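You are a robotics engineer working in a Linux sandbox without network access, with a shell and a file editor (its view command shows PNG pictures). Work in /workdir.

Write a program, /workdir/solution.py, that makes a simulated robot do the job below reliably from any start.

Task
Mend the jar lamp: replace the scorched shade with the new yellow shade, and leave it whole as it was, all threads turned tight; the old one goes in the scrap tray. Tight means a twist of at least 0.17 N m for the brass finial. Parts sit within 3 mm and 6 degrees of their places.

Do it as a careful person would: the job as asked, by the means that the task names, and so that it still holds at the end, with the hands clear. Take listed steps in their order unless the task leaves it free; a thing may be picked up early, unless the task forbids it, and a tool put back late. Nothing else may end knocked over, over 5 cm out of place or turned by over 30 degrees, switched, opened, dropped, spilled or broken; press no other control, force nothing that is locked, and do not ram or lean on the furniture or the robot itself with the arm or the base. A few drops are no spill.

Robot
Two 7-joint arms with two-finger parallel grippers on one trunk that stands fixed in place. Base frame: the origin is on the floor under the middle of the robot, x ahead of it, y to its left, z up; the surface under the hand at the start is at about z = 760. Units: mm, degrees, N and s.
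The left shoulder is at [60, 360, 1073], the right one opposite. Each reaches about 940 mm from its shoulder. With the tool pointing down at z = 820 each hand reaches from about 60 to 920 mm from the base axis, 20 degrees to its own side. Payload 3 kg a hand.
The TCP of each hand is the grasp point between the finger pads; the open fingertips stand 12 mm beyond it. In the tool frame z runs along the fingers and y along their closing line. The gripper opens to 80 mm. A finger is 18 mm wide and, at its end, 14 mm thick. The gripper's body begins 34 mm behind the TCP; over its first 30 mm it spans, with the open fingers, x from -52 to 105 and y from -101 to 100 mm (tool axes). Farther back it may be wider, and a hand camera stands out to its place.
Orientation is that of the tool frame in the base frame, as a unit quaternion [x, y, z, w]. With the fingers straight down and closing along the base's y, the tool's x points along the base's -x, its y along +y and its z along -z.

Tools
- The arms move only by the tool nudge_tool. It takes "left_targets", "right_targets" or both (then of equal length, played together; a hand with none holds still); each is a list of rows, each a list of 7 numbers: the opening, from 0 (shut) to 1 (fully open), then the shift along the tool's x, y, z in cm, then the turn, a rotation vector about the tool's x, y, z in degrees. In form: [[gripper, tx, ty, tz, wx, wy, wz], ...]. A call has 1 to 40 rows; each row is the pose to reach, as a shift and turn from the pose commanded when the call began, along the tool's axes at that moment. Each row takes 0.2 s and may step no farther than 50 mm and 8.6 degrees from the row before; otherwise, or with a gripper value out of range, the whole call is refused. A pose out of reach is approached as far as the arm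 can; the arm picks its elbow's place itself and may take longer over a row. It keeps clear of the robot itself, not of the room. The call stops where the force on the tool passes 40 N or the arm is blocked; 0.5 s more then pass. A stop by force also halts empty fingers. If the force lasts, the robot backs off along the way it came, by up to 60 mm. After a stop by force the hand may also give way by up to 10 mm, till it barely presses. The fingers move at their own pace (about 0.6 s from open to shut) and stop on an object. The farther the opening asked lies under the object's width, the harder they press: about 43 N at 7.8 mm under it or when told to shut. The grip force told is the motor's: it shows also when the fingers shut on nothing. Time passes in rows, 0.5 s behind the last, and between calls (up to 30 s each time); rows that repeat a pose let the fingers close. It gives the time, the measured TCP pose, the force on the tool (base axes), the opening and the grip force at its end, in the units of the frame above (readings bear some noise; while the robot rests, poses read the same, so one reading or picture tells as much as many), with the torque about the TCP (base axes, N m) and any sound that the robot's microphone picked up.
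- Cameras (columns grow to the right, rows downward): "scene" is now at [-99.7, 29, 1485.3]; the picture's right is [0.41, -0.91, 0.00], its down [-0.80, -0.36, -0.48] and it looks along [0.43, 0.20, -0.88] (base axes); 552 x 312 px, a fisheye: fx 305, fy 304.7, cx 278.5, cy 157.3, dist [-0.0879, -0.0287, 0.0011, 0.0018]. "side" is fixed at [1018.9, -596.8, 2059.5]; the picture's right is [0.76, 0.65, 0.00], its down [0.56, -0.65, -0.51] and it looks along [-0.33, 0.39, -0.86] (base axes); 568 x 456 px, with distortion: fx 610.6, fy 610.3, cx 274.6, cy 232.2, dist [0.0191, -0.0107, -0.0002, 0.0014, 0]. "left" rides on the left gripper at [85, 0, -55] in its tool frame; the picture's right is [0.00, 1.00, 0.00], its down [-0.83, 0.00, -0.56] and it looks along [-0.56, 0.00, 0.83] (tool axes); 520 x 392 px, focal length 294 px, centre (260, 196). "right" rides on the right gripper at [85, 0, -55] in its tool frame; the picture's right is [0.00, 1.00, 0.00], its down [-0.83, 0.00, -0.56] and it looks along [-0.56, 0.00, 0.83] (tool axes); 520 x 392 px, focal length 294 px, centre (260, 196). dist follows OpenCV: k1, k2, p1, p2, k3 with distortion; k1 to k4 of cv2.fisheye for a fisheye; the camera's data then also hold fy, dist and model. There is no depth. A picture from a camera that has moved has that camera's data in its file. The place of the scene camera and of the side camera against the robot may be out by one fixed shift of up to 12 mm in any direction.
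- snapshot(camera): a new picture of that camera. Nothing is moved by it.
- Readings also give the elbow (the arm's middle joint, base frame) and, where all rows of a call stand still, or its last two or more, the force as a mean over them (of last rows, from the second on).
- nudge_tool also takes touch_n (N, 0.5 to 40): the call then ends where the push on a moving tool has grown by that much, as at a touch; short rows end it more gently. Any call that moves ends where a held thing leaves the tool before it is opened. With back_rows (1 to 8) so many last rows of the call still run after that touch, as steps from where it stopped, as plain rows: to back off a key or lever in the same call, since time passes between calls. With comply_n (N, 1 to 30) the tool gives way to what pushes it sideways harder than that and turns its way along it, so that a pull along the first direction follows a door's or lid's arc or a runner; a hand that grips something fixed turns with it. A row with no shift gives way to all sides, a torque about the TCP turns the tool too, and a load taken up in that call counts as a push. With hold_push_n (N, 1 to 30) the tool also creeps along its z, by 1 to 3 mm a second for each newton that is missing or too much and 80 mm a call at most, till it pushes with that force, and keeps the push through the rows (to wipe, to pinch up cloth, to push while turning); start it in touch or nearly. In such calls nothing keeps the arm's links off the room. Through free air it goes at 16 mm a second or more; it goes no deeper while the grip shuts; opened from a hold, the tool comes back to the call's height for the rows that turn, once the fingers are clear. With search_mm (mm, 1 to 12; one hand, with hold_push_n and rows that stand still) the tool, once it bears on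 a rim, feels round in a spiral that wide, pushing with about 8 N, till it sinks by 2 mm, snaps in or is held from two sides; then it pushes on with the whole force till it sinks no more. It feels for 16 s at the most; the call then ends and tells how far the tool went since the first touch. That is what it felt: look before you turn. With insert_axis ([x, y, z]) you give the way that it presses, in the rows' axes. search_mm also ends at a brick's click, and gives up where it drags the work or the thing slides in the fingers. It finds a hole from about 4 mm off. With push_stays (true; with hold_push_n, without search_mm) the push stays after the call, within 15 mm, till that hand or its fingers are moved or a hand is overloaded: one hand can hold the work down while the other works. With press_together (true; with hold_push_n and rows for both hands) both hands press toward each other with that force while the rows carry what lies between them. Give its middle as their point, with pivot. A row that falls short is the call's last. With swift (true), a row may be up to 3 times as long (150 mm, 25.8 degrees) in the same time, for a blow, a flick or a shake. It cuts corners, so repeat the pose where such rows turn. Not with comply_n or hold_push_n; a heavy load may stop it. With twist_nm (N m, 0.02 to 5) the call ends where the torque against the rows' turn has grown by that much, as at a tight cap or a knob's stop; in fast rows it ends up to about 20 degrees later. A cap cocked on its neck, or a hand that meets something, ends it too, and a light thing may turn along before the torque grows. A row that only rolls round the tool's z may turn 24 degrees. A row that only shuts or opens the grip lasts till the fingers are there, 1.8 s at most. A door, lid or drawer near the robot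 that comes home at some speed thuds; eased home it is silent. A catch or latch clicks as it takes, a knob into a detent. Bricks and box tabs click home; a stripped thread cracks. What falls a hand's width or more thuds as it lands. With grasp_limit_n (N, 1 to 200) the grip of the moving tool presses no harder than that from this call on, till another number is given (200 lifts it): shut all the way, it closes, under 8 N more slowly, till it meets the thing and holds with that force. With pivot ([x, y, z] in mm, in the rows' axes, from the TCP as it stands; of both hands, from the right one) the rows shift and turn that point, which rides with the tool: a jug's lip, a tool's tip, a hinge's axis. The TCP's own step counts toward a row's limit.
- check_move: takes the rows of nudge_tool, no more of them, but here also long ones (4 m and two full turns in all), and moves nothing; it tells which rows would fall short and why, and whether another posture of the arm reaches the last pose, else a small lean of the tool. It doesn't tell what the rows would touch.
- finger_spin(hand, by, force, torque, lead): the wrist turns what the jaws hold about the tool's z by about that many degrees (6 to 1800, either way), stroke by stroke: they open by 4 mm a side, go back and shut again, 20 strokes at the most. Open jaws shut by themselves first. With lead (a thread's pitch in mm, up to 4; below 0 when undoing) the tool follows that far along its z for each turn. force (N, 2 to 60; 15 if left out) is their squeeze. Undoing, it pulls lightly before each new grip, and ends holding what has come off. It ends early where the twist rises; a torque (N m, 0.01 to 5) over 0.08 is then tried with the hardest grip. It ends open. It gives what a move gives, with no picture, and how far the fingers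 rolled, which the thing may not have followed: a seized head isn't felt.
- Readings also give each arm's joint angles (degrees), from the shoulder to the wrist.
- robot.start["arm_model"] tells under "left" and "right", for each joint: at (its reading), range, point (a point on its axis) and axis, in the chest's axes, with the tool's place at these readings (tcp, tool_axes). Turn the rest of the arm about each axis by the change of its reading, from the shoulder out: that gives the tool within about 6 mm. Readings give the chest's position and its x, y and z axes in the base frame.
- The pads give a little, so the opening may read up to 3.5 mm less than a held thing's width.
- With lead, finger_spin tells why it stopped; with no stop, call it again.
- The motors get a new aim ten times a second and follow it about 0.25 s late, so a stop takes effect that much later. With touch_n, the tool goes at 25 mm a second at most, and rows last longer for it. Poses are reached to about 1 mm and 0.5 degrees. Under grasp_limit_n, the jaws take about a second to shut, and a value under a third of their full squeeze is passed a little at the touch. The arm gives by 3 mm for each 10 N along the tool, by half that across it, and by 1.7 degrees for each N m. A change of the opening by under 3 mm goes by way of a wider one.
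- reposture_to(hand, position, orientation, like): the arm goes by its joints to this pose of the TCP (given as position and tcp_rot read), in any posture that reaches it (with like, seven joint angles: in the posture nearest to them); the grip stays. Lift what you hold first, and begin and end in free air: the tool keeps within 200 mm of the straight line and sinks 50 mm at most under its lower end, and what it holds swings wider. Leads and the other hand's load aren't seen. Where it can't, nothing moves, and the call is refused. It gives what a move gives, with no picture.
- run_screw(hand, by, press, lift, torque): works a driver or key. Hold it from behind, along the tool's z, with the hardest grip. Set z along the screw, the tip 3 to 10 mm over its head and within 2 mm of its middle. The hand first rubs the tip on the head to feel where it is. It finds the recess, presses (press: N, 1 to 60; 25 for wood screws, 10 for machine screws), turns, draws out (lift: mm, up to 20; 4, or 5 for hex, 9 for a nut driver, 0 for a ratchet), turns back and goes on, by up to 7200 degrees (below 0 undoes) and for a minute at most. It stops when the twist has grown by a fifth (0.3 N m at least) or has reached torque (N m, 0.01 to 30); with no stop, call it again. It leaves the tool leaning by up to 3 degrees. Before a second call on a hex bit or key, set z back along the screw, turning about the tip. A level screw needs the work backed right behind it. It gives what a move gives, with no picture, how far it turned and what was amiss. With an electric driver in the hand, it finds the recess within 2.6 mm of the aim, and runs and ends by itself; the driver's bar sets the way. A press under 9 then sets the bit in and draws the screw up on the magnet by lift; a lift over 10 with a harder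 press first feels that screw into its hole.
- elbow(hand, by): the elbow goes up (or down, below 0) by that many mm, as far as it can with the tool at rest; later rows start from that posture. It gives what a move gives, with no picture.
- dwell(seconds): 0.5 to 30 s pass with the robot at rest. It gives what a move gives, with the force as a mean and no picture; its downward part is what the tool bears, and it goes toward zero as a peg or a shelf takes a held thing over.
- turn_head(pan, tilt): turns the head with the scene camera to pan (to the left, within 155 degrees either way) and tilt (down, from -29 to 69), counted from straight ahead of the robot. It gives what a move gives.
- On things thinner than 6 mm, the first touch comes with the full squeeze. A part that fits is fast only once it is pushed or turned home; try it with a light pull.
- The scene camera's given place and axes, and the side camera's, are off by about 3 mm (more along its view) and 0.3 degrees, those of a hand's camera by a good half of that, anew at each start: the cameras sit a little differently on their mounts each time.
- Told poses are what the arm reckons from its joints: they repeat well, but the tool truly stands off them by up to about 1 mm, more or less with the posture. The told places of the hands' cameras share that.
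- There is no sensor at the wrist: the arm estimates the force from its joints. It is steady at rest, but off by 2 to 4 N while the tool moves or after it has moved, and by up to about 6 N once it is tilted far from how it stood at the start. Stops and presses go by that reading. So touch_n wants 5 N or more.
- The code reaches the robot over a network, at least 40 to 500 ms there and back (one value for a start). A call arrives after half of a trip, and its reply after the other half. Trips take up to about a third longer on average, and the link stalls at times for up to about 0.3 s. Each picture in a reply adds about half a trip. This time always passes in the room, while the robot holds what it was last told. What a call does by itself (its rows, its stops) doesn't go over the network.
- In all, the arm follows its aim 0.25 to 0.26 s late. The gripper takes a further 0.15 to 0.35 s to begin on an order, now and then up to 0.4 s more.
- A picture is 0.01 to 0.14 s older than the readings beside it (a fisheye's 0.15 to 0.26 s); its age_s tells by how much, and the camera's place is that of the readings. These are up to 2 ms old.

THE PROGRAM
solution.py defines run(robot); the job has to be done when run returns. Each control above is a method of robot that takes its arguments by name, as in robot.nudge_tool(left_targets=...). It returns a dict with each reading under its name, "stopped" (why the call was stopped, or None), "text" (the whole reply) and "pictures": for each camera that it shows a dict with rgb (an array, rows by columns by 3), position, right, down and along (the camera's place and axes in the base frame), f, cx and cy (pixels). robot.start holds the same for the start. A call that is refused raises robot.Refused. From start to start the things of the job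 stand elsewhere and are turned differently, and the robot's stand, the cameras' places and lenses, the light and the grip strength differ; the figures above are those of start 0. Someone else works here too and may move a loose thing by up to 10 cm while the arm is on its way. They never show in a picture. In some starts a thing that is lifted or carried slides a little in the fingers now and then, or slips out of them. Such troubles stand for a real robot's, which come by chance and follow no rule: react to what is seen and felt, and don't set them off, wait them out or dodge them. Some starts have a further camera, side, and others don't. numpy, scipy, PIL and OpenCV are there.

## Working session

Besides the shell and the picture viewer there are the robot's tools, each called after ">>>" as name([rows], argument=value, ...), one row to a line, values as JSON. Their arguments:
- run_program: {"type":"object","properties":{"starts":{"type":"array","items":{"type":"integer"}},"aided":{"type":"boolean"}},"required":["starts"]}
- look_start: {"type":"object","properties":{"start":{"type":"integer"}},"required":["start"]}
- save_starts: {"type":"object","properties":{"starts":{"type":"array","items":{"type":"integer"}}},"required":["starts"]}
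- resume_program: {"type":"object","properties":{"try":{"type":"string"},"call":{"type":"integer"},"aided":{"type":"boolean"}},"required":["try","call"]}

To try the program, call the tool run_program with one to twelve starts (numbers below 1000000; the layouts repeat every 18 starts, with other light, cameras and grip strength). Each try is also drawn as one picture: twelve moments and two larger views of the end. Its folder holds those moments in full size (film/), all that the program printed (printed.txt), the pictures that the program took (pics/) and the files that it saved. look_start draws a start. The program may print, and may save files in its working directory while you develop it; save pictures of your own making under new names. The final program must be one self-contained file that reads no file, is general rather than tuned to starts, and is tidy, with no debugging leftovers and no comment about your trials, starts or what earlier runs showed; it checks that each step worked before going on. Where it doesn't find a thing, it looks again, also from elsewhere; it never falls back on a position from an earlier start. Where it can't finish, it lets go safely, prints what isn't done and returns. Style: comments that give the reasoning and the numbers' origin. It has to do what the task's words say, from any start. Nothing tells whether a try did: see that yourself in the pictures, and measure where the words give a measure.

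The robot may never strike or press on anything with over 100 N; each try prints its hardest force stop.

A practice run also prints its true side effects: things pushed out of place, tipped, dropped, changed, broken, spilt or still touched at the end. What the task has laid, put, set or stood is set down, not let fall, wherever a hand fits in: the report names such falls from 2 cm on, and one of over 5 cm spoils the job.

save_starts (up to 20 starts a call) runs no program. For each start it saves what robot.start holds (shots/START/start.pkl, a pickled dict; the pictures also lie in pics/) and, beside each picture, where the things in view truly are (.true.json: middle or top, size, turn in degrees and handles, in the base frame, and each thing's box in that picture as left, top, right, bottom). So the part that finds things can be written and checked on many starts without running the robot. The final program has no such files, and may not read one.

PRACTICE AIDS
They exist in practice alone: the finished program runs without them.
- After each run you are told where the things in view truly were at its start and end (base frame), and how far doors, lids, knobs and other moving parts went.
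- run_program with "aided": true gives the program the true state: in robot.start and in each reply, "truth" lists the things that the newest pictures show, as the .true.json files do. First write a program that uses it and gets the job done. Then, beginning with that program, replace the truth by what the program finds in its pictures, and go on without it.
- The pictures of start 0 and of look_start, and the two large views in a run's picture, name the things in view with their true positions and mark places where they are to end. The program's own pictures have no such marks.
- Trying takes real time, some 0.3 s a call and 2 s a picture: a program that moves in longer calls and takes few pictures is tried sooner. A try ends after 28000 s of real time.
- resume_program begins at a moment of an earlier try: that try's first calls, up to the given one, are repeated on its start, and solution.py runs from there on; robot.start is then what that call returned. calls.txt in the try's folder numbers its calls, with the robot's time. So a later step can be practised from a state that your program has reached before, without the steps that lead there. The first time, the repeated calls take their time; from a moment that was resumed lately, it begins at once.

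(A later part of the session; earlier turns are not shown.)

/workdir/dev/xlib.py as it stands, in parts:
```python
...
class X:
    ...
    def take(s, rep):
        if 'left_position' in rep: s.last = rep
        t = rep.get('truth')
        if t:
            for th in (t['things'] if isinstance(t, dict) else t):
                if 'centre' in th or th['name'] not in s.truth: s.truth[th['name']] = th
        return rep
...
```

View /workdir/v/a.png

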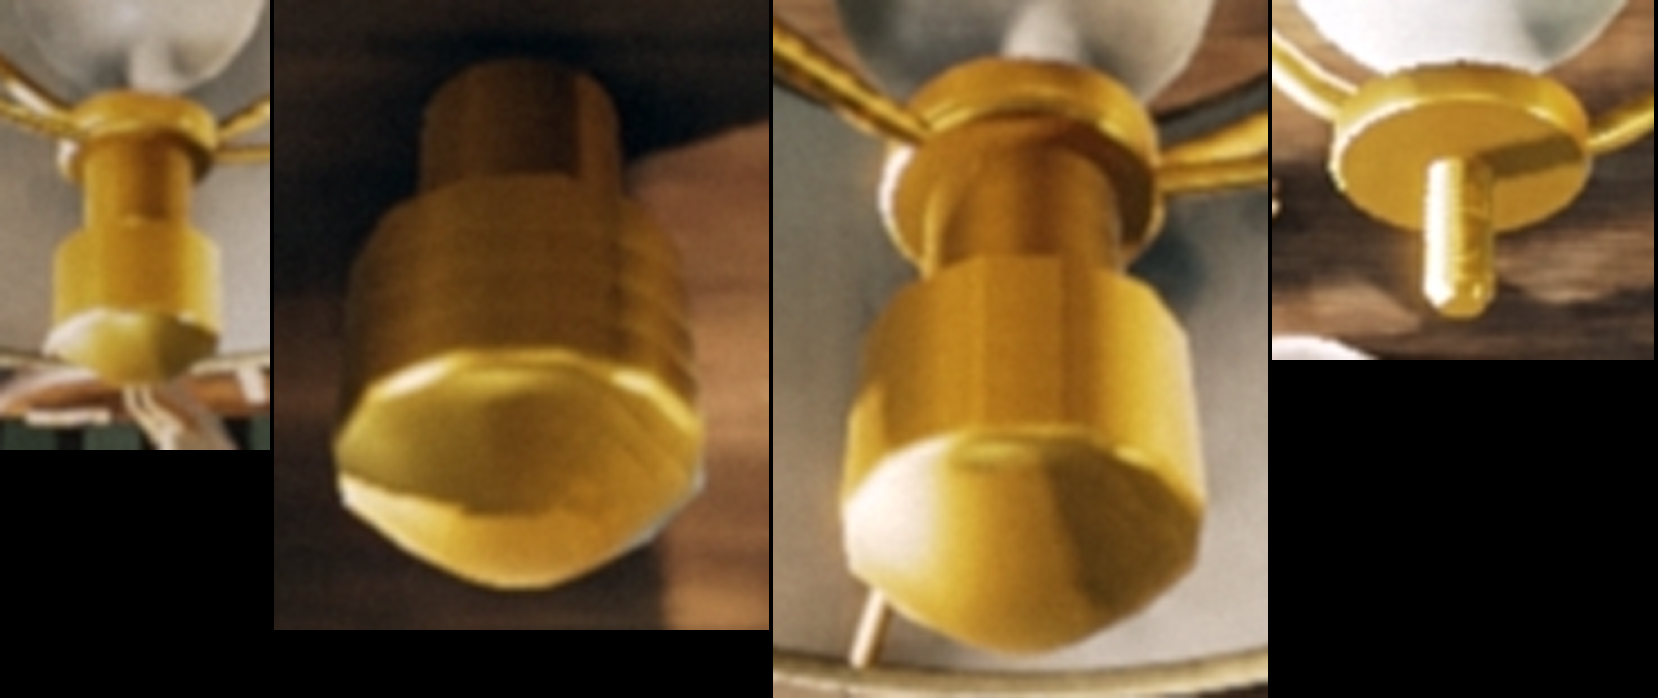

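View /workdir/v/b.png

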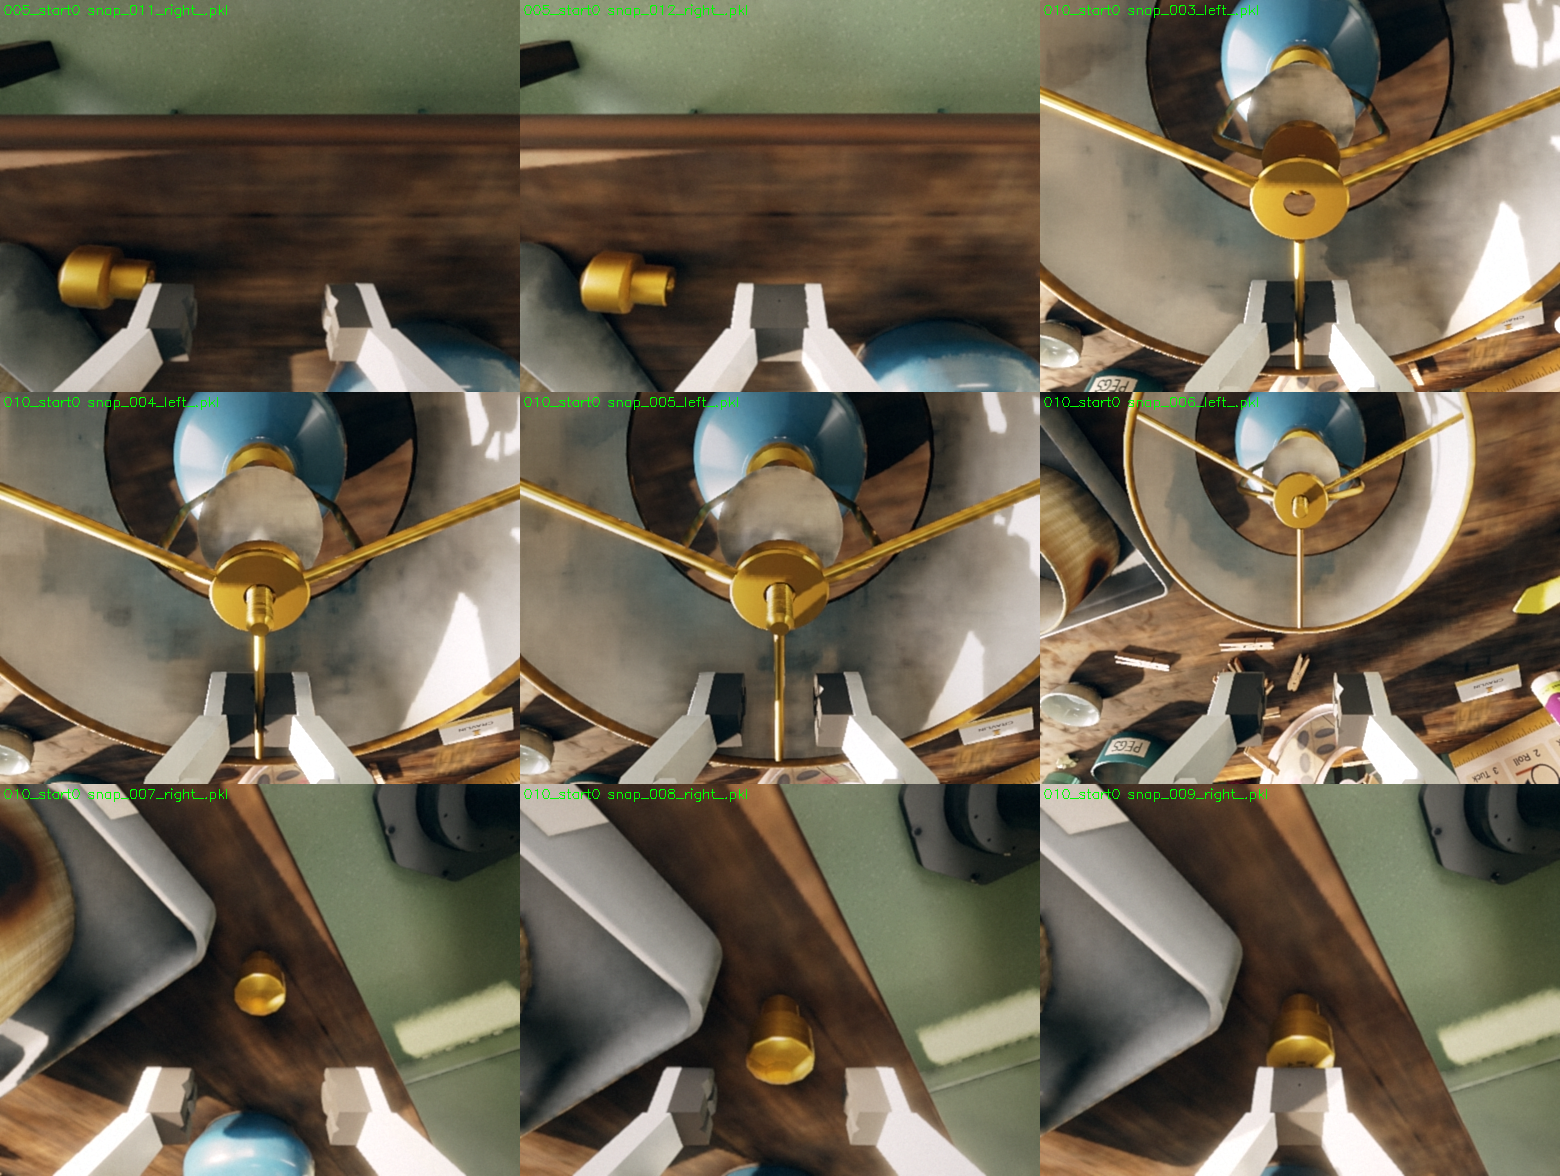

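```bash
cd /workdir && cat > dev/vis0.py <<'E'
import numpy as np, cv2
from scipy.spatial.transform import Rotation
from scipy.ndimage import map_coordinates
UP=np.array([0,0,1.])
MODE={'k':12,'chroma':1.0}
def unit(v): return v/np.linalg.norm(v,axis=-1,keepdims=True)
def about_z(d): return Rotation.from_euler('z',d,degrees=True).as_matrix()
MOUNT=np.array([85,0,-55.])
CAM=np.array([[0,1,0],[-0.8274,0,-0.5615],[-0.5615,0,0.8274]])
class View:
    def __init__(s,pic,off=np.zeros(3)):
        s.rgb=pic['rgb'].astype(np.float32)
        ax=np.array([pic['right'],pic['down'],pic['along']],float)
        u,_,vt=np.linalg.svd(ax); s.axes=u@vt
        s.tool=s.axes.T@CAM
        s.told=np.array(pic['position'],float)
        s.eye=s.told+s.tool@off
        s.f=pic['f']; s.c=np.array([pic['cx'],pic['cy']],float)-MODE.get('half',0.5)
        l=np.log(cv2.GaussianBlur(s.rgb,(0,0),0.6)+MODE['k'])*(1+MODE['k']/80)
        s.feat=np.dstack([l.mean(2),MODE['chroma']*(l[...,1]-l[...,2]),MODE['chroma']*(l[...,0]-l[...,1])])
        s._t={}
    def project(s,P):
        q=(P-s.eye)@s.axes.T
        return q[...,:2]/np.maximum(q[...,2:],1)*s.f+s.c
    def sample(s,img,uv):
        sh=uv.shape[:-1]; uv=uv.reshape(-1,2).astype(np.float32); n=len(uv)
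        pad=-n%1024; uv=np.pad(uv,((0,pad),(0,0))).reshape(-1,1024,2)
        out=cv2.remap(img,uv,None,cv2.INTER_LINEAR,borderMode=cv2.BORDER_REPLICATE)
        return out.reshape(n+pad,-1)[:n].reshape(*sh,-1)
    def inside(s,uv):
        h,w=s.rgb.shape[:2]
        return (uv[...,0]>2)&(uv[...,0]<w-3)&(uv[...,1]>2)&(uv[...,1]<h-3)
    def tensor(s,sig):
        if sig not in s._t:
            f=cv2.GaussianBlur(s.feat,(0,0),sig) if sig else s.feat
            gy,gx=np.gradient(f,axis=(0,1))
            s._t[sig]=np.dstack([(gx*gx).sum(2),(gx*gy).sum(2),(gy*gy).sum(2)])*(1+sig*sig)
        return s._t[sig]
def circle(r,z,n=48):
    a=np.arange(n)*2*np.pi/n
    return np.c_[r*np.cos(a),r*np.sin(a),np.full(n,z)],np.c_[-np.sin(a),np.cos(a),np.zeros(n)]
def lathe(*prof,n=36): return np.vstack([circle(r,z,n)[0] for r,z in prof])
def limbs(P,T,r,eye):
    side=unit(np.cross(T,P-eye))*r
    return np.vstack([P+side,P-side]),np.vstack([T,-T])
class Sil:
    def __init__(s,pieces,eye):
        s.eye=eye; w=unit(pieces[0].mean(0)-eye); u=unit(np.cross(w,[0.3,0.5,0.81])); s.B=np.array([u,np.cross(w,u),w])
        s.loops=[p[cv2.convexHull(s.flat(p).astype(np.float32),returnPoints=False)[:,0]] for p in pieces]
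    def flat(s,P):
        q=(P-s.eye)@s.B.T; return 1000*q[:,:2]/q[:,2:]
    def covers(s,P,skip=None):
        x=s.flat(P); out=np.zeros(len(P),bool)
        for k,l in enumerate(s.loops):
            if k==skip: continue
            a=s.flat(l); e=np.roll(a,-1,0)-a; d=x[:,None]-a
            out|=(e[:,0]*d[...,1]-e[:,1]*d[...,0]>0).all(1)
        return out
    def edge(s,step):
        Ps=[];Ts=[]
        for k,l in enumerate(s.loops):
            e=np.roll(l,-1,0)-l; ln=np.linalg.norm(np.cross(e,s.B[2]),axis=1); cum=np.r_[0,np.cumsum(ln)]
            at=np.arange(step/2,cum[-1],step); i=np.searchsorted(cum,at)-1
            P=l[i]+e[i]*((at-cum[i])/ln[i])[:,None]; T=unit(e[i]); keep=~s.covers(P,k)
            Ps.append(P[keep]);Ts.append(T[keep])
        return np.vstack(Ps),np.vstack(Ts)
D=dict(R=69.3,w=1.7,H=90,hubr=12.,hubz=-8.,hubt=2.,hole=3.75,sp0=-9.,sp1=-2.,spr=1.5,neck=8.,nz=15.,head=12.3,hz=30.,d1=7.,d1z=33.3,top=35.,sadr=13.,sadt=3.,stud=3.15,studh=14.)
def finial_pieces(z=0):
    return [lathe((D['head'],D['nz']+z),(D['head'],D['hz']+z),(D['d1'],D['d1z']+z),(1,D['top']+z)),lathe((D['neck'],z),(D['neck'],D['nz']+z))]
def shade(eye,top=None):
    parts={}
    parts['rim']=limbs(*circle(D['R'],-D['w'],96),D['w'],eye)
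    hub=lathe((D['hubr'],D['hubz']),(D['hubr'],D['hubz']-D['hubt']))
    pieces=[hub]
    if top=='finial': pieces+=finial_pieces(D['hubz'])
    if top: pieces+=[lathe((D['sadr'],D['hubz']-D['hubt']),(D['sadr'],D['hubz']-D['hubt']-D['sadt']))]
    S=Sil(pieces,eye); parts['hub']=S.edge(1.5)
    t=np.linspace(0.08,0.9,20)[:,None]; Ps=[];Ts=[]
    for k in range(3):
        a=about_z(120*k)@[12,0,D['sp0']]; b=about_z(120*k)@[D['R'],0,D['sp1']]
        Ps.append(a+t*(b-a)); Ts.append(np.tile(unit(b-a),(len(t),1)))
    P,T=limbs(np.vstack(Ps),np.vstack(Ts),D['spr'],eye); k=~S.covers(P); parts['spoke']=P[k],T[k]
    if not top: parts['hole']=circle(D['hole'],D['hubz'],12)
    P,T=circle(D['R'],-D['H']+D['w'],72); side=unit(np.cross(T,P-eye))*D['w']
    cross=P+(eye-P)*(P[:,2:]/(P[:,2:]-eye[2])); rr=np.hypot(cross[:,0],cross[:,1])
    out=np.sign((side[:,:2]*P[:,:2]).sum(1))[:,None]
    inn=(rr<D['R']-5)&~S.covers(P); ou=((eye-P)[:,:2]*P[:,:2]).sum(1)>500
    parts['low']=np.vstack([(P-side*out)[inn],(P+side*out)[ou]]),np.vstack([T[inn],T[ou]])
    return parts
def finial(eye): return {'fin':Sil(finial_pieces(),eye).edge(1.0)}
def stud(eye):
    return {'stud':Sil([lathe((D['sadr'],0),(D['sadr'],-D['sadt'])),lathe((D['stud'],0),(D['stud'],D['studh']-1),(D['stud']-1,D['studh']))],eye).edge(1.0)}
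def world(view,model,p,R):
    parts=model(R.T@(view.eye-p))
    P=np.vstack([v[0] for v in parts.values()]); T=np.vstack([v[1] for v in parts.values()])
    lab=np.concatenate([[k]*len(v[0]) for k,v in parts.items()])
    return P@R.T+p,T@R.T,lab
def normals(view,P,T):
    uv=view.project(P); t=unit(view.project(P+0.1*T)-uv)
    return uv,np.stack([-t[...,1],t[...,0]],-1)
def strength(view,uv,n,sig):
    J=view.sample(view.tensor(sig),uv); a,b=n[...,0],n[...,1]
    across=np.maximum(J[...,0]*a*a+2*J[...,1]*a*b+J[...,2]*b*b,0); along=np.maximum(J[...,0]+J[...,2]-across,0)
    e=np.maximum(np.sqrt(across)-1.5*np.sqrt(along),0)
    return e/(e+0.05)*view.inside(uv)
def match(view,uv,n,reach):
    s=np.arange(-reach-1,reach+1.01,0.5); t=np.c_[n[:,1],-n[:,0]]
    at=uv[:,None,None]+s[None,:,None,None]*n[:,None,None]+np.array([-1.2,0,1.2])[None,None,:,None]*t[:,None,None]
    prof=view.sample(view.feat,at).mean(2)
    g=np.linalg.norm(prof[:,2:]-prof[:,:-2],axis=2); s=s[1:-1]
    peak=(g[:,1:-1]>=g[:,:-2])&(g[:,1:-1]>g[:,2:])
    val=peak*g[:,1:-1]*np.exp(-0.5*(s[1:-1]/(0.6*reach))**2)
    i=val.argmax(1)+1; r=np.arange(len(uv)); a,b,c=g[r,i-1],g[r,i],g[r,i+1]
    d=s[i]+0.25*(a-c)/np.minimum(a-2*b+c,-1e-6)
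    w=b*b/(b*b+0.06**2)*(val.max(1)>0)*view.inside(uv)
    return np.where(w>0,d,0),w
def fit(view,model,p,R,slack,reaches=(4,3,2,2,1.5,1.5),full=False):
    p=np.array(p,float); p0,R0=p.copy(),R
    prior=1/np.array(slack,float)**2
    for reach in reaches:
        P,T,lab=world(view,model,p,R); uv,n=normals(view,P,T); d,w=match(view,uv,n,reach)
        moves=[np.tile(e,(len(P),1)) for e in np.eye(3)]+[np.cross(e,P-p)*np.pi/180 for e in np.eye(3)]
        J=np.stack([((view.project(P+0.01*m)-uv)*n).sum(1)*100 for m in moves],1)
        gone=np.r_[p-p0,Rotation.from_matrix(R@R0.T).as_rotvec(degrees=True)]
        x=np.zeros(6)
        for _ in range(4):
            k=w/(1+((d-J@x)/(0.35*reach))**2)
            x=np.linalg.solve(J.T@(J*k[:,None])+np.diag(prior),J.T@(k*d)-prior*gone)
        p=p+x[:3]; R=Rotation.from_rotvec(x[3:],degrees=True).as_matrix()@R
    res=d-J@x; ok=w*(abs(res)<1)
    if full: return p,R,ok.sum()/view.inside(uv).sum(),(uv,n,res,w,lab)
    return p,R,ok.sum()/view.inside(uv).sum()
def scan(view,model,p,R,shifts,sig):
    P,T,_=world(view,model,p,R); uv,n=normals(view,P,T)
    sc=strength(view,view.project(P[None]+shifts[:,None]),n[None],sig).mean(1)
    return p+shifts[sc.argmax()],sc.max()
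def grid(r,step,zs=(0,)):
    a=np.arange(-r,r+1e-6,step); return np.stack(np.meshgrid(a,a,zs),-1).reshape(-1,3)
def draw(view,model,p,R,sc=3,box=None):
    im=cv2.resize(view.rgb[:,:,::-1].astype(np.uint8),None,fx=sc,fy=sc,interpolation=cv2.INTER_CUBIC)
    P,T,_=world(view,model,p,R)
    for u in view.project(P): cv2.circle(im,tuple(int(v) for v in np.round((u+0.5)*sc-0.5)),1,(255,0,255),-1)
    if box: im=im[box[1]*sc:box[3]*sc,box[0]*sc:box[2]*sc]
    return im
E
cat > dev/t1.py <<'E'
import sys,glob,pickle; sys.path.insert(0,'dev')
from vis0 import *
from functools import partial
def load(f):
    d=pickle.load(open(f,'rb')); return d
def runall(verbose=True):
    out=[];allres={}
    for s in (1,2,3,4,8,10,12,14):
        for tag,name,z,top in (('lamp','scorched shade',935,'finial'),('yel','yellow shade',850,None)):
            A=[];b=[];q=[];tl=[]
            for f in sorted(glob.glob(f'runs/015_start{s}/snap_*_{tag}.pkl')):
                d=load(f); v=View(d['pic']); t=d['truth'][name]; p0=np.array([*t['centre'][:2],z],float); R=about_z(t['yaw']+90)
                m=partial(shade,top=top)
                p,_=scan(v,m,p0,R,grid(5,1,(-4,-2,0,2,4)),1.0)
                p,R2,qq,(uv,n,res,w,lab)=fit(v,m,p,R,[9,9,9,1,1,9],reaches=(2,2,1.5,1.5,1.5),full=True)
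                A.append(np.c_[np.eye(3),-v.tool[:,:2]]); b.append(p-p0); q.append(round(qq,2)); tl.append(np.round(Rotation.from_matrix(R2@R.T).as_rotvec(degrees=True),1))
                out.append((v,m,p,R2))
            A=np.vstack(A);b=np.concatenate(b); x=np.linalg.lstsq(A,b,rcond=None)[0]; r=b-A@x
            allres.setdefault(tag,[]).append(np.r_[x,r.std()])
            if verbose: print(s,tag,f.split('_')[-2],'err',x[:3].round(2),'off',x[3:].round(2),'res',abs(r).max().round(2),q,*tl)
    for k,v in allres.items(): print(k,'mean',np.mean(v,0).round(2),'sd',np.std(v,0).round(2))
    return out
if __name__=='__main__':
    out=runall()
    cv2.imwrite('v/a.png',np.hstack([draw(*out[1],sc=2,box=(80,0,440,320)),draw(*out[4],sc=2,box=(80,0,440,320))]))
E
time python3 dev/t1.py
```

```text
1 lamp right err [-0.24  0.46  0.41] off [-2.   -0.16] res 0.31 [np.float64(0.79), np.float64(0.73), np.float64(0.76)] [ 0.2  0.1 -0.3] [-0.2 -0.1 -0.1] [-0.2 -0.2 -0.1]
1 yel left err [ 0.09 -0.66  3.14] off [-1.3  -0.18] res 0.68 [np.float64(0.79), np.float64(0.76), np.float64(0.72)] [-0.5  0.3 -0.1] [-0.7  0.3 -0.4] [ 0.2  0.  -0.1]
2 lamp left err [-0.06  0.53 -1.07] off [ 1.71 -0.06] res 0.39 [np.float64(0.7), np.float64(0.76), np.float64(0.67)] [0.3 0.1 0.5] [ 0.1  0.1 -0.1] [ 0.1 -0.1 -0.2]
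2 yel left err [ 0.02  0.87 -0.83] off [ 1.69 -0.1 ] res 0.47 [np.float64(0.73), np.float64(0.75), np.float64(0.78)] [ 0.1 -0.3  0. ] [-0.3  0.  -0.3] [ 0.2  0.1 -0.3]
3 lamp left err [ 0.19 -0.16 -0.83] off [ 1.04 -0.79] res 0.14 [np.float64(0.68), np.float64(0.76), np.float64(0.64)] [0.  0.1 0.3] [-0.   0.1  0.1] [-0.  -0.1  0.2]
3 yel left err [ 0.01 -0.24 -0.78] off [ 0.99 -0.65] res 0.35 [np.float64(0.78), np.float64(0.75), np.float64(0.67)] [-0.6  0.2 -0. ] [-0.5  0.2 -0.9] [ 0.  -0.1 -0.2]
4 lamp left err [-0.47 -0.19 -0.25] off [-0.59 -0.22] res 0.18 [np.float64(0.75), np.float64(0.79), np.float64(0.69)] [0.1 0.3 0.1] [-0.1  0.2  0.2] [ 0.2 -0.2  0.3]
4 yel left err [-0.6  -0.66 -0.01] off [-0.59 -0.22] res 0.06 [np.float64(0.74), np.float64(0.78), np.float64(0.73)] [-0.2  0.2  0.1] [ 0.1 -0.  -0.2] [ 0.2  0.2 -0.2]
8 lamp right err [ 1.18 -0.04  2.32] off [0.13 0.34] res 0.21 [np.float64(0.75), np.float64(0.68), np.float64(0.72)] [ 0.2  0.  -0.4] [-0.  -0.2 -0.1] [-0.  -0.2 -0.2]
8 yel left err [0.46 0.15 3.49] off [0.28 0.34] res 0.13 [np.float64(0.84), np.float64(0.83), np.float64(0.84)] [-0.  -0.1  0.2] [ 0.1 -0.  -0.3] [-0.1  0.  -0.1]
10 lamp right err [-1.06 -0.28  0.29] off [-1.42 -0.23] res 0.19 [np.float64(0.7), np.float64(0.68), np.float64(0.69)] [ 0. -0.  0.] [ 0.3 -0.1  0.1] [-0.   0.2  0.3]
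10 yel left err [ 0.54 -0.49  1.96] off [-1.02 -1.26] res 0.44 [np.float64(0.73), np.float64(0.77), np.float64(0.72)] [-0.8  0.   0.6] [-0.3  0.3 -0.1] [ 0.1 -0.6 -0.1]
12 lamp right err [ 0.25  1.29 -2.48] off [1.87 0.73] res 0.23 [np.float64(0.77), np.float64(0.7), np.float64(0.72)] [ 0.  -0.1  0.2] [ 0.2 -0.1 -0.1] [-0.2  0.1  0.2]
12 yel left err [ 0.18  0.93 -0.99] off [-1.53  1.31] res 0.51 [np.float64(0.63), np.float64(0.67), np.float64(0.66)] [-0.6  0.7  0.8] [-0.4  0.4 -1.2] [ 0.7 -0.4  0.3]
14 lamp right err [ 1.85 -1.38  0.96] off [-2.85 -1.81] res 0.37 [np.float64(0.68), np.float64(0.77), np.float64(0.81)] [ 0.5  0.2 -0.3] [0.1 0.3 0.2] [-0.3  0.1  0.3]
14 yel left err [-1.28 -0.62 -6.38] off [ 4.19 -3.14] res 0.14 [np.float64(0.76), np.float64(0.82), np.float64(0.72)] [-0.3  0.1  0.6] [0.2 0.4 0.6] [-0.3 -0.1  0.5]
lamp mean [ 0.21  0.03 -0.08 -0.27 -0.27  0.14] sd [0.86 0.72 1.35 1.64 0.71 0.05]
yel mean [-0.07 -0.09 -0.05  0.34 -0.49  0.18] sd [0.56 0.63 2.93 1.8  1.22 0.1 ]
real	0m3.933s
user	0m3.353s
sys	0m0.493s
```

View /workdir/v/a.png

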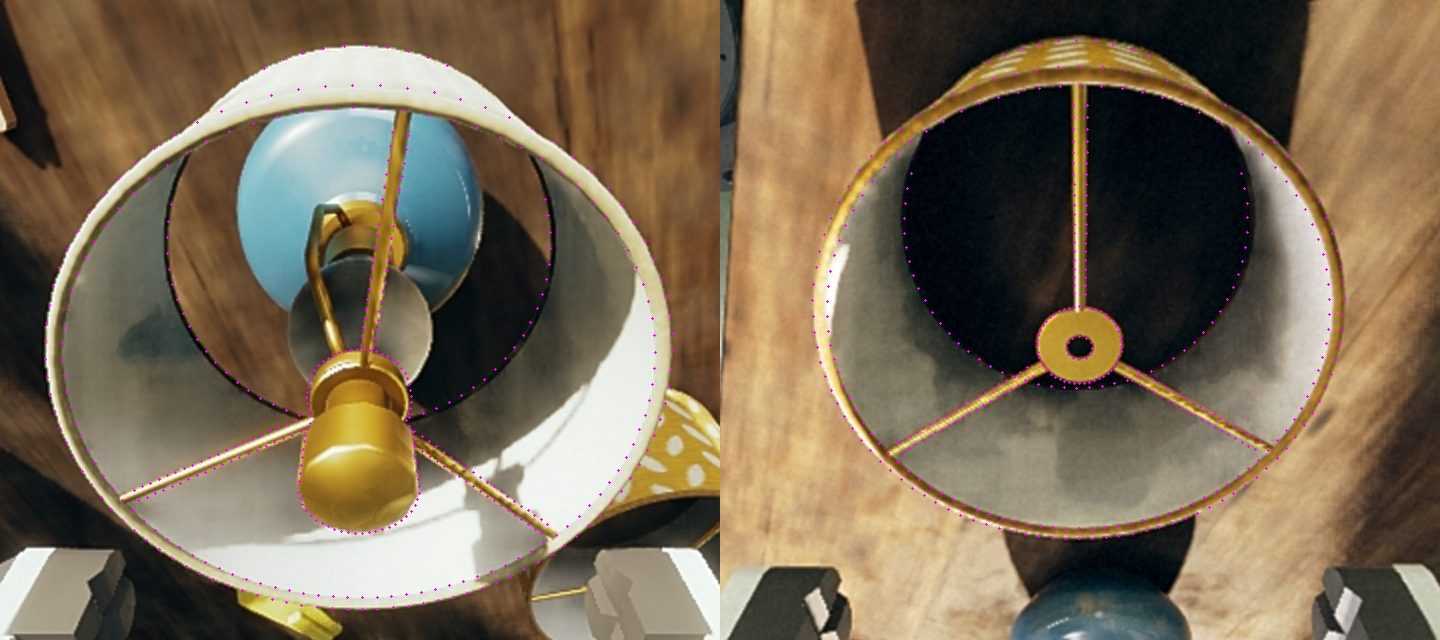

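```bash
cd /workdir && cat > dev/t2.py <<'E'
import sys,glob,pickle; sys.path.insert(0,'dev')
from vis0 import *
import t1
from functools import partial
items=t1.runall(False)
def add(pat,name,model,dz,zs=(-4,-2,0,2,4),slack=None):
    o=[]
    for f in sorted(glob.glob(pat)):
        d=t1.load(f); v=View(d['pic']); t=d['truth'][name]; p0=np.array(t['centre'],float)+[0,0,dz]; R=about_z(t['yaw']+90)
        p,_=scan(v,model,p0,R,grid(5,0.5,zs),1.0)
        p,R2,q=fit(v,model,p,R,slack or [9,9,9,1,1,9]); print(f,(p-p0).round(1),round(q,2)); o.append((v,model,p,R2))
    return o
held=add('runs/004_start0/snap_01[0-5]*','scorched shade',shade,45)+add('runs/010_start0/snap_00[23]*','yellow shade',shade,45)
S=[9,9,9,.01,.01,.01]
fins=add('runs/004_start0/snap_00[0-5]*','brass finial',finial,-17.5,slack=S)+add('runs/010_start0/snap_00[78]*','brass finial',finial,-17.5,slack=S)
studs=add('runs/004_start0/snap_01[1789]*','blue jar lamp',stud,76,slack=S)+add('runs/005_start0/snap_00[2-6]*','blue jar lamp',stud,76,slack=S)
def total(its,slack):
    s=0
    for v,m,p,R in its:
        _,_,_,(uv,n,res,w,lab)=fit(v,m,p,R,slack,reaches=(2,2),full=True)
        s+=(w*np.exp(-res**2/2/0.6**2)).sum()/v.inside(uv).sum()
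    return s/len(its)
def tune(keys,its,slack):
    for k,st in keys:
        base=D[k]; xs=base+st*np.array([-2,-1,0,1,2]); ys=[]
        for x in xs: D[k]=x; ys.append(total(its,slack))
        c=np.polyfit(xs,ys,2); D[k]=round(float(np.clip(-c[1]/2/c[0],xs[0],xs[-1]) if c[0]<0 else xs[np.argmax(ys)]),2)
        print(k,base,'->',D[k],np.round(ys,3))
    for i,(v,m,p,R) in enumerate(its): its[i]=(v,m,*fit(v,m,p,R,slack,reaches=(2,2))[:2])
sh=items[::2]+held; fl=fins+[i for i in items if i[1].keywords['top']][::2]
for r in range(2):
    tune([('w',.15),('H',.5),('hubr',.15),('hubz',.3),('hubt',.3),('sp0',.3),('sp1',.3),('spr',.08),('hole',.15)],sh,[9,9,9,1,1,9])
    tune([('neck',.2),('nz',.6),('head',.15),('hz',.5),('d1z',.4),('top',.5)],fl,S)
    tune([('sadr',.3),('sadt',.4),('stud',.2),('studh',.4)],studs,S)
print(D)
cv2.imwrite('v/a.png',np.vstack([np.hstack([draw(*sh[-1],sc=2,box=(0,0,520,392)),draw(*fl[4],sc=4,box=(190,196,330,392))]),np.hstack([draw(*studs[k],sc=4,box=(210,140,310,240)) for k in (1,2,3)]+[draw(*studs[0],sc=4,box=(210,30,310,130))])]))
E
time python3 dev/t2.py
```

```text
lamp mean [ 0.21  0.03 -0.08 -0.27 -0.27  0.14] sd [0.86 0.72 1.35 1.64 0.71 0.05]
yel mean [-0.07 -0.09 -0.05  0.34 -0.49  0.18] sd [0.56 0.63 2.93 1.8  1.22 0.1 ]
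runs/004_start0/snap_010_right_.pkl [0.6 0.2 2.5] 0.64
runs/004_start0/snap_011_right_.pkl [0.4 0.9 2.4] 0.63
runs/004_start0/snap_012_right_.pkl [0.7 1.2 2.8] 0.67
runs/004_start0/snap_013_right_.pkl [0.7 0.6 2.6] 0.63
runs/004_start0/snap_014_right_.pkl [1.  0.7 2.6] 0.66
runs/004_start0/snap_015_right_.pkl [0.9 0.7 2.5] 0.6
runs/010_start0/snap_002_left_.pkl [ 0.9 -0.3  0. ] 0.7
runs/010_start0/snap_003_left_.pkl [ 1.3 -0.7  0.6] 0.71
runs/004_start0/snap_000_right_.pkl [ 0.  -0.2  2. ] 0.66
runs/004_start0/snap_001_right_.pkl [2.3 1.1 1.6] 0.53
runs/004_start0/snap_002_right_.pkl [-0.7  0.2  3.7] 0.68
runs/004_start0/snap_003_right_.pkl [-1.6  1.3  3.5] 0.73
runs/004_start0/snap_004_right_.pkl [-1.   0.   4.1] 0.62
runs/004_start0/snap_005_right_.pkl [-0.4 -0.1  3.5] 0.79
runs/010_start0/snap_007_right_.pkl [-0.3  0.2  3.8] 0.83
runs/010_start0/snap_008_right_.pkl [-0.2 -0.1  3.7] 0.8
runs/004_start0/snap_011_right_.pkl [  3.8   1.  -10. ] 0.49
runs/004_start0/snap_017_left_.pkl [ 11.2   0.7 -15.4] 0.85
runs/004_start0/snap_018_left_.pkl [  3.3   0.3 -14.2] 0.92
runs/004_start0/snap_019_left_.pkl [ 5.7  0.2 -2.4] 0.76
runs/005_start0/snap_002_left_.pkl [-5. -5. -4.] nan
runs/005_start0/snap_003_left_.pkl [-5. -5. -4.] nan
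runs/005_start0/snap_004_left_.pkl [  5.7  -1.2 -21.2] 0.89
runs/005_start0/snap_005_left_.pkl [  4.9  -1.  -10.4] 0.86
runs/005_start0/snap_006_left_.pkl [ 5. -1. -9.] 0.89
w 1.7 -> 1.69 [0.512 0.561 0.581 0.549 0.508]
H 90 -> 90.0 [0.571 0.58  0.581 0.578 0.572]
hubr 12.0 -> 12.25 [0.578 0.579 0.581 0.584 0.582]
hubz -8.0 -> -8.6 [0.591 0.588 0.583 0.576 0.569]
hubt 2.0 -> 1.4 [0.599 0.595 0.591 0.587 0.585]
sp0 -9.0 -> -8.55 [0.589 0.595 0.599 0.602 0.601]
sp1 -2.0 -> -2.6 [0.608 0.605 0.602 0.597 0.591]
spr 1.5 -> 1.48 [0.594 0.606 0.608 0.601 0.587]
hole 3.75 -> 3.45 [0.611 0.61  0.609 0.607 0.604]
neck 8.0 -> 8.4 [0.585 0.591 0.597 0.605 0.605]
nz 15.0 -> 15.22 [0.586 0.595 0.605 0.603 0.594]
head 12.3 -> 12.23 [0.598 0.605 0.6   0.602 0.588]
hz 30.0 -> 29.24 [0.61  0.615 0.605 0.585 0.568]
d1z 33.3 -> 33.29 [0.594 0.61  0.616 0.609 0.593]
top 35.0 -> 36.0 [0.617 0.616 0.617 0.616 0.617]
sadr 13.0 -> 12.4 [nan nan nan nan nan]
sadt 3.0 -> 2.2 [nan nan nan nan nan]
stud 3.15 -> 2.75 [nan nan nan nan nan]
studh 14.0 -> 13.2 [nan nan nan nan nan]
w 1.69 -> 1.69 [0.544 0.595 0.617 0.585 0.545]
H 90.0 -> 90.04 [0.607 0.615 0.617 0.614 0.609]
hubr 12.25 -> 12.2 [0.607 0.615 0.617 0.61  0.599]
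hubz -8.6 -> -8.62 [0.601 0.616 0.618 0.61  0.602]
hubt 1.4 -> 1.55 [0.613 0.616 0.618 0.618 0.616]
sp0 -8.55 -> -8.43 [0.609 0.616 0.619 0.618 0.615]
sp1 -2.6 -> -2.93 [0.619 0.62  0.619 0.615 0.611]
spr 1.48 -> 1.48 [0.602 0.616 0.62  0.615 0.602]
hole 3.45 -> 3.48 [0.617 0.619 0.62  0.619 0.618]
neck 8.4 -> 8.04 [0.63  0.632 0.625 0.615 0.606]
nz 15.22 -> 15.41 [0.606 0.617 0.63  0.629 0.615]
head 12.23 -> 12.25 [0.615 0.627 0.63  0.629 0.618]
hz 29.24 -> 29.35 [0.601 0.618 0.631 0.625 0.61 ]
d1z 33.29 -> 33.27 [0.615 0.626 0.632 0.629 0.61 ]
top 36.0 -> 35.62 [0.633 0.633 0.632 0.634 0.628]
sadr 12.4 -> 11.8 [nan nan nan nan nan]
sadt 2.2 -> 1.4 [nan nan nan nan nan]
stud 2.75 -> 2.35 [nan nan nan nan nan]
studh 13.2 -> 12.4 [nan nan nan nan nan]
{'R': 69.3, 'w': 1.69, 'H': 90.04, 'hubr': 12.2, 'hubz': -8.62, 'hubt': 1.55, 'hole': 3.48, 'sp0': -8.43, 'sp1': -2.93, 'spr': 1.48, 'neck': 8.04, 'nz': 15.41, 'head': 12.25, 'hz': 29.35, 'd1': 7.0, 'd1z': 33.27, 'top': 35.62, 'sadr': 11.8, 'sadt': 1.4, 'stud': 2.35, 'studh': 12.4}/workdir/dev/vis0.py:132: RuntimeWarning: invalid value encountered in divide
  return p,R,ok.sum()/view.inside(uv).sum()
/workdir/dev/vis0.py:131: RuntimeWarning: invalid value encountered in divide
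  if full: return p,R,ok.sum()/view.inside(uv).sum(),(uv,n,res,w,lab)
/workdir/dev/t2.py:21: RuntimeWarning: invalid value encountered in scalar divide
  s+=(w*np.exp(-res**2/2/0.6**2)).sum()/v.inside(uv).sum()

real	0m32.493s
user	0m32.149s
sys	0m0.651s
```

View /workdir/v/a.png

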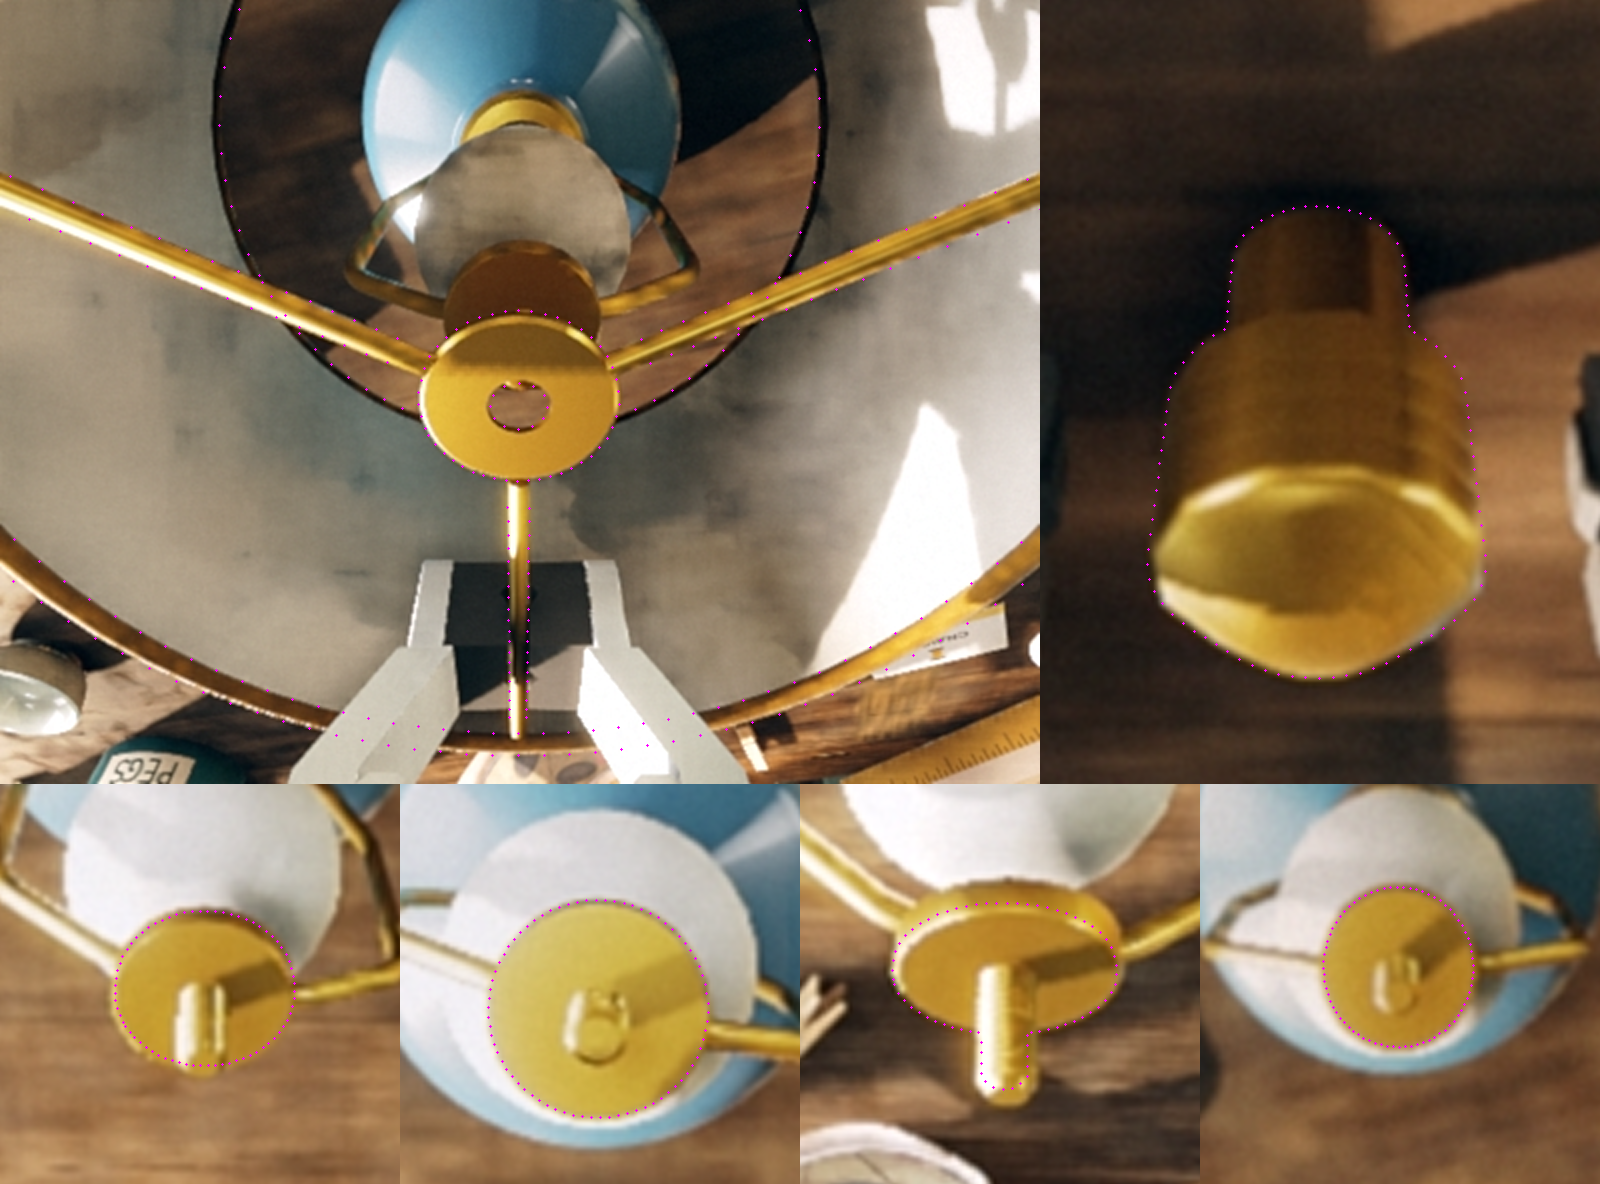

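```bash
cd /workdir && cat > dev/t3.py <<'E'
import sys,glob,pickle; sys.path.insert(0,'dev')
from vis0 import *
rows=[]
for f in ['runs/015_start1/snap_001*','runs/015_start3/snap_000*','runs/015_start12/snap_000*','runs/004_start0/snap_018*']:
    rgb=pickle.load(open(glob.glob(f)[0],'rb'))['pic']['rgb']
    l=np.log(cv2.GaussianBlur(rgb.astype(np.float32),(0,0),1.0)+12)
    gb=l[...,1]-l[...,2]; rg=l[...,0]-l[...,1]
    cm=lambda a,lo,hi: cv2.applyColorMap(np.clip((a-lo)/(hi-lo)*255,0,255).astype(np.uint8),cv2.COLORMAP_TURBO)
    rows.append(np.hstack([rgb[:,:,::-1],cm(gb,-0.2,1.3),cm(rg,-0.2,0.6)]))
cv2.imwrite('v/a.png',np.vstack(rows))
E
python3 dev/t3.py
```

```text
(no output)
```

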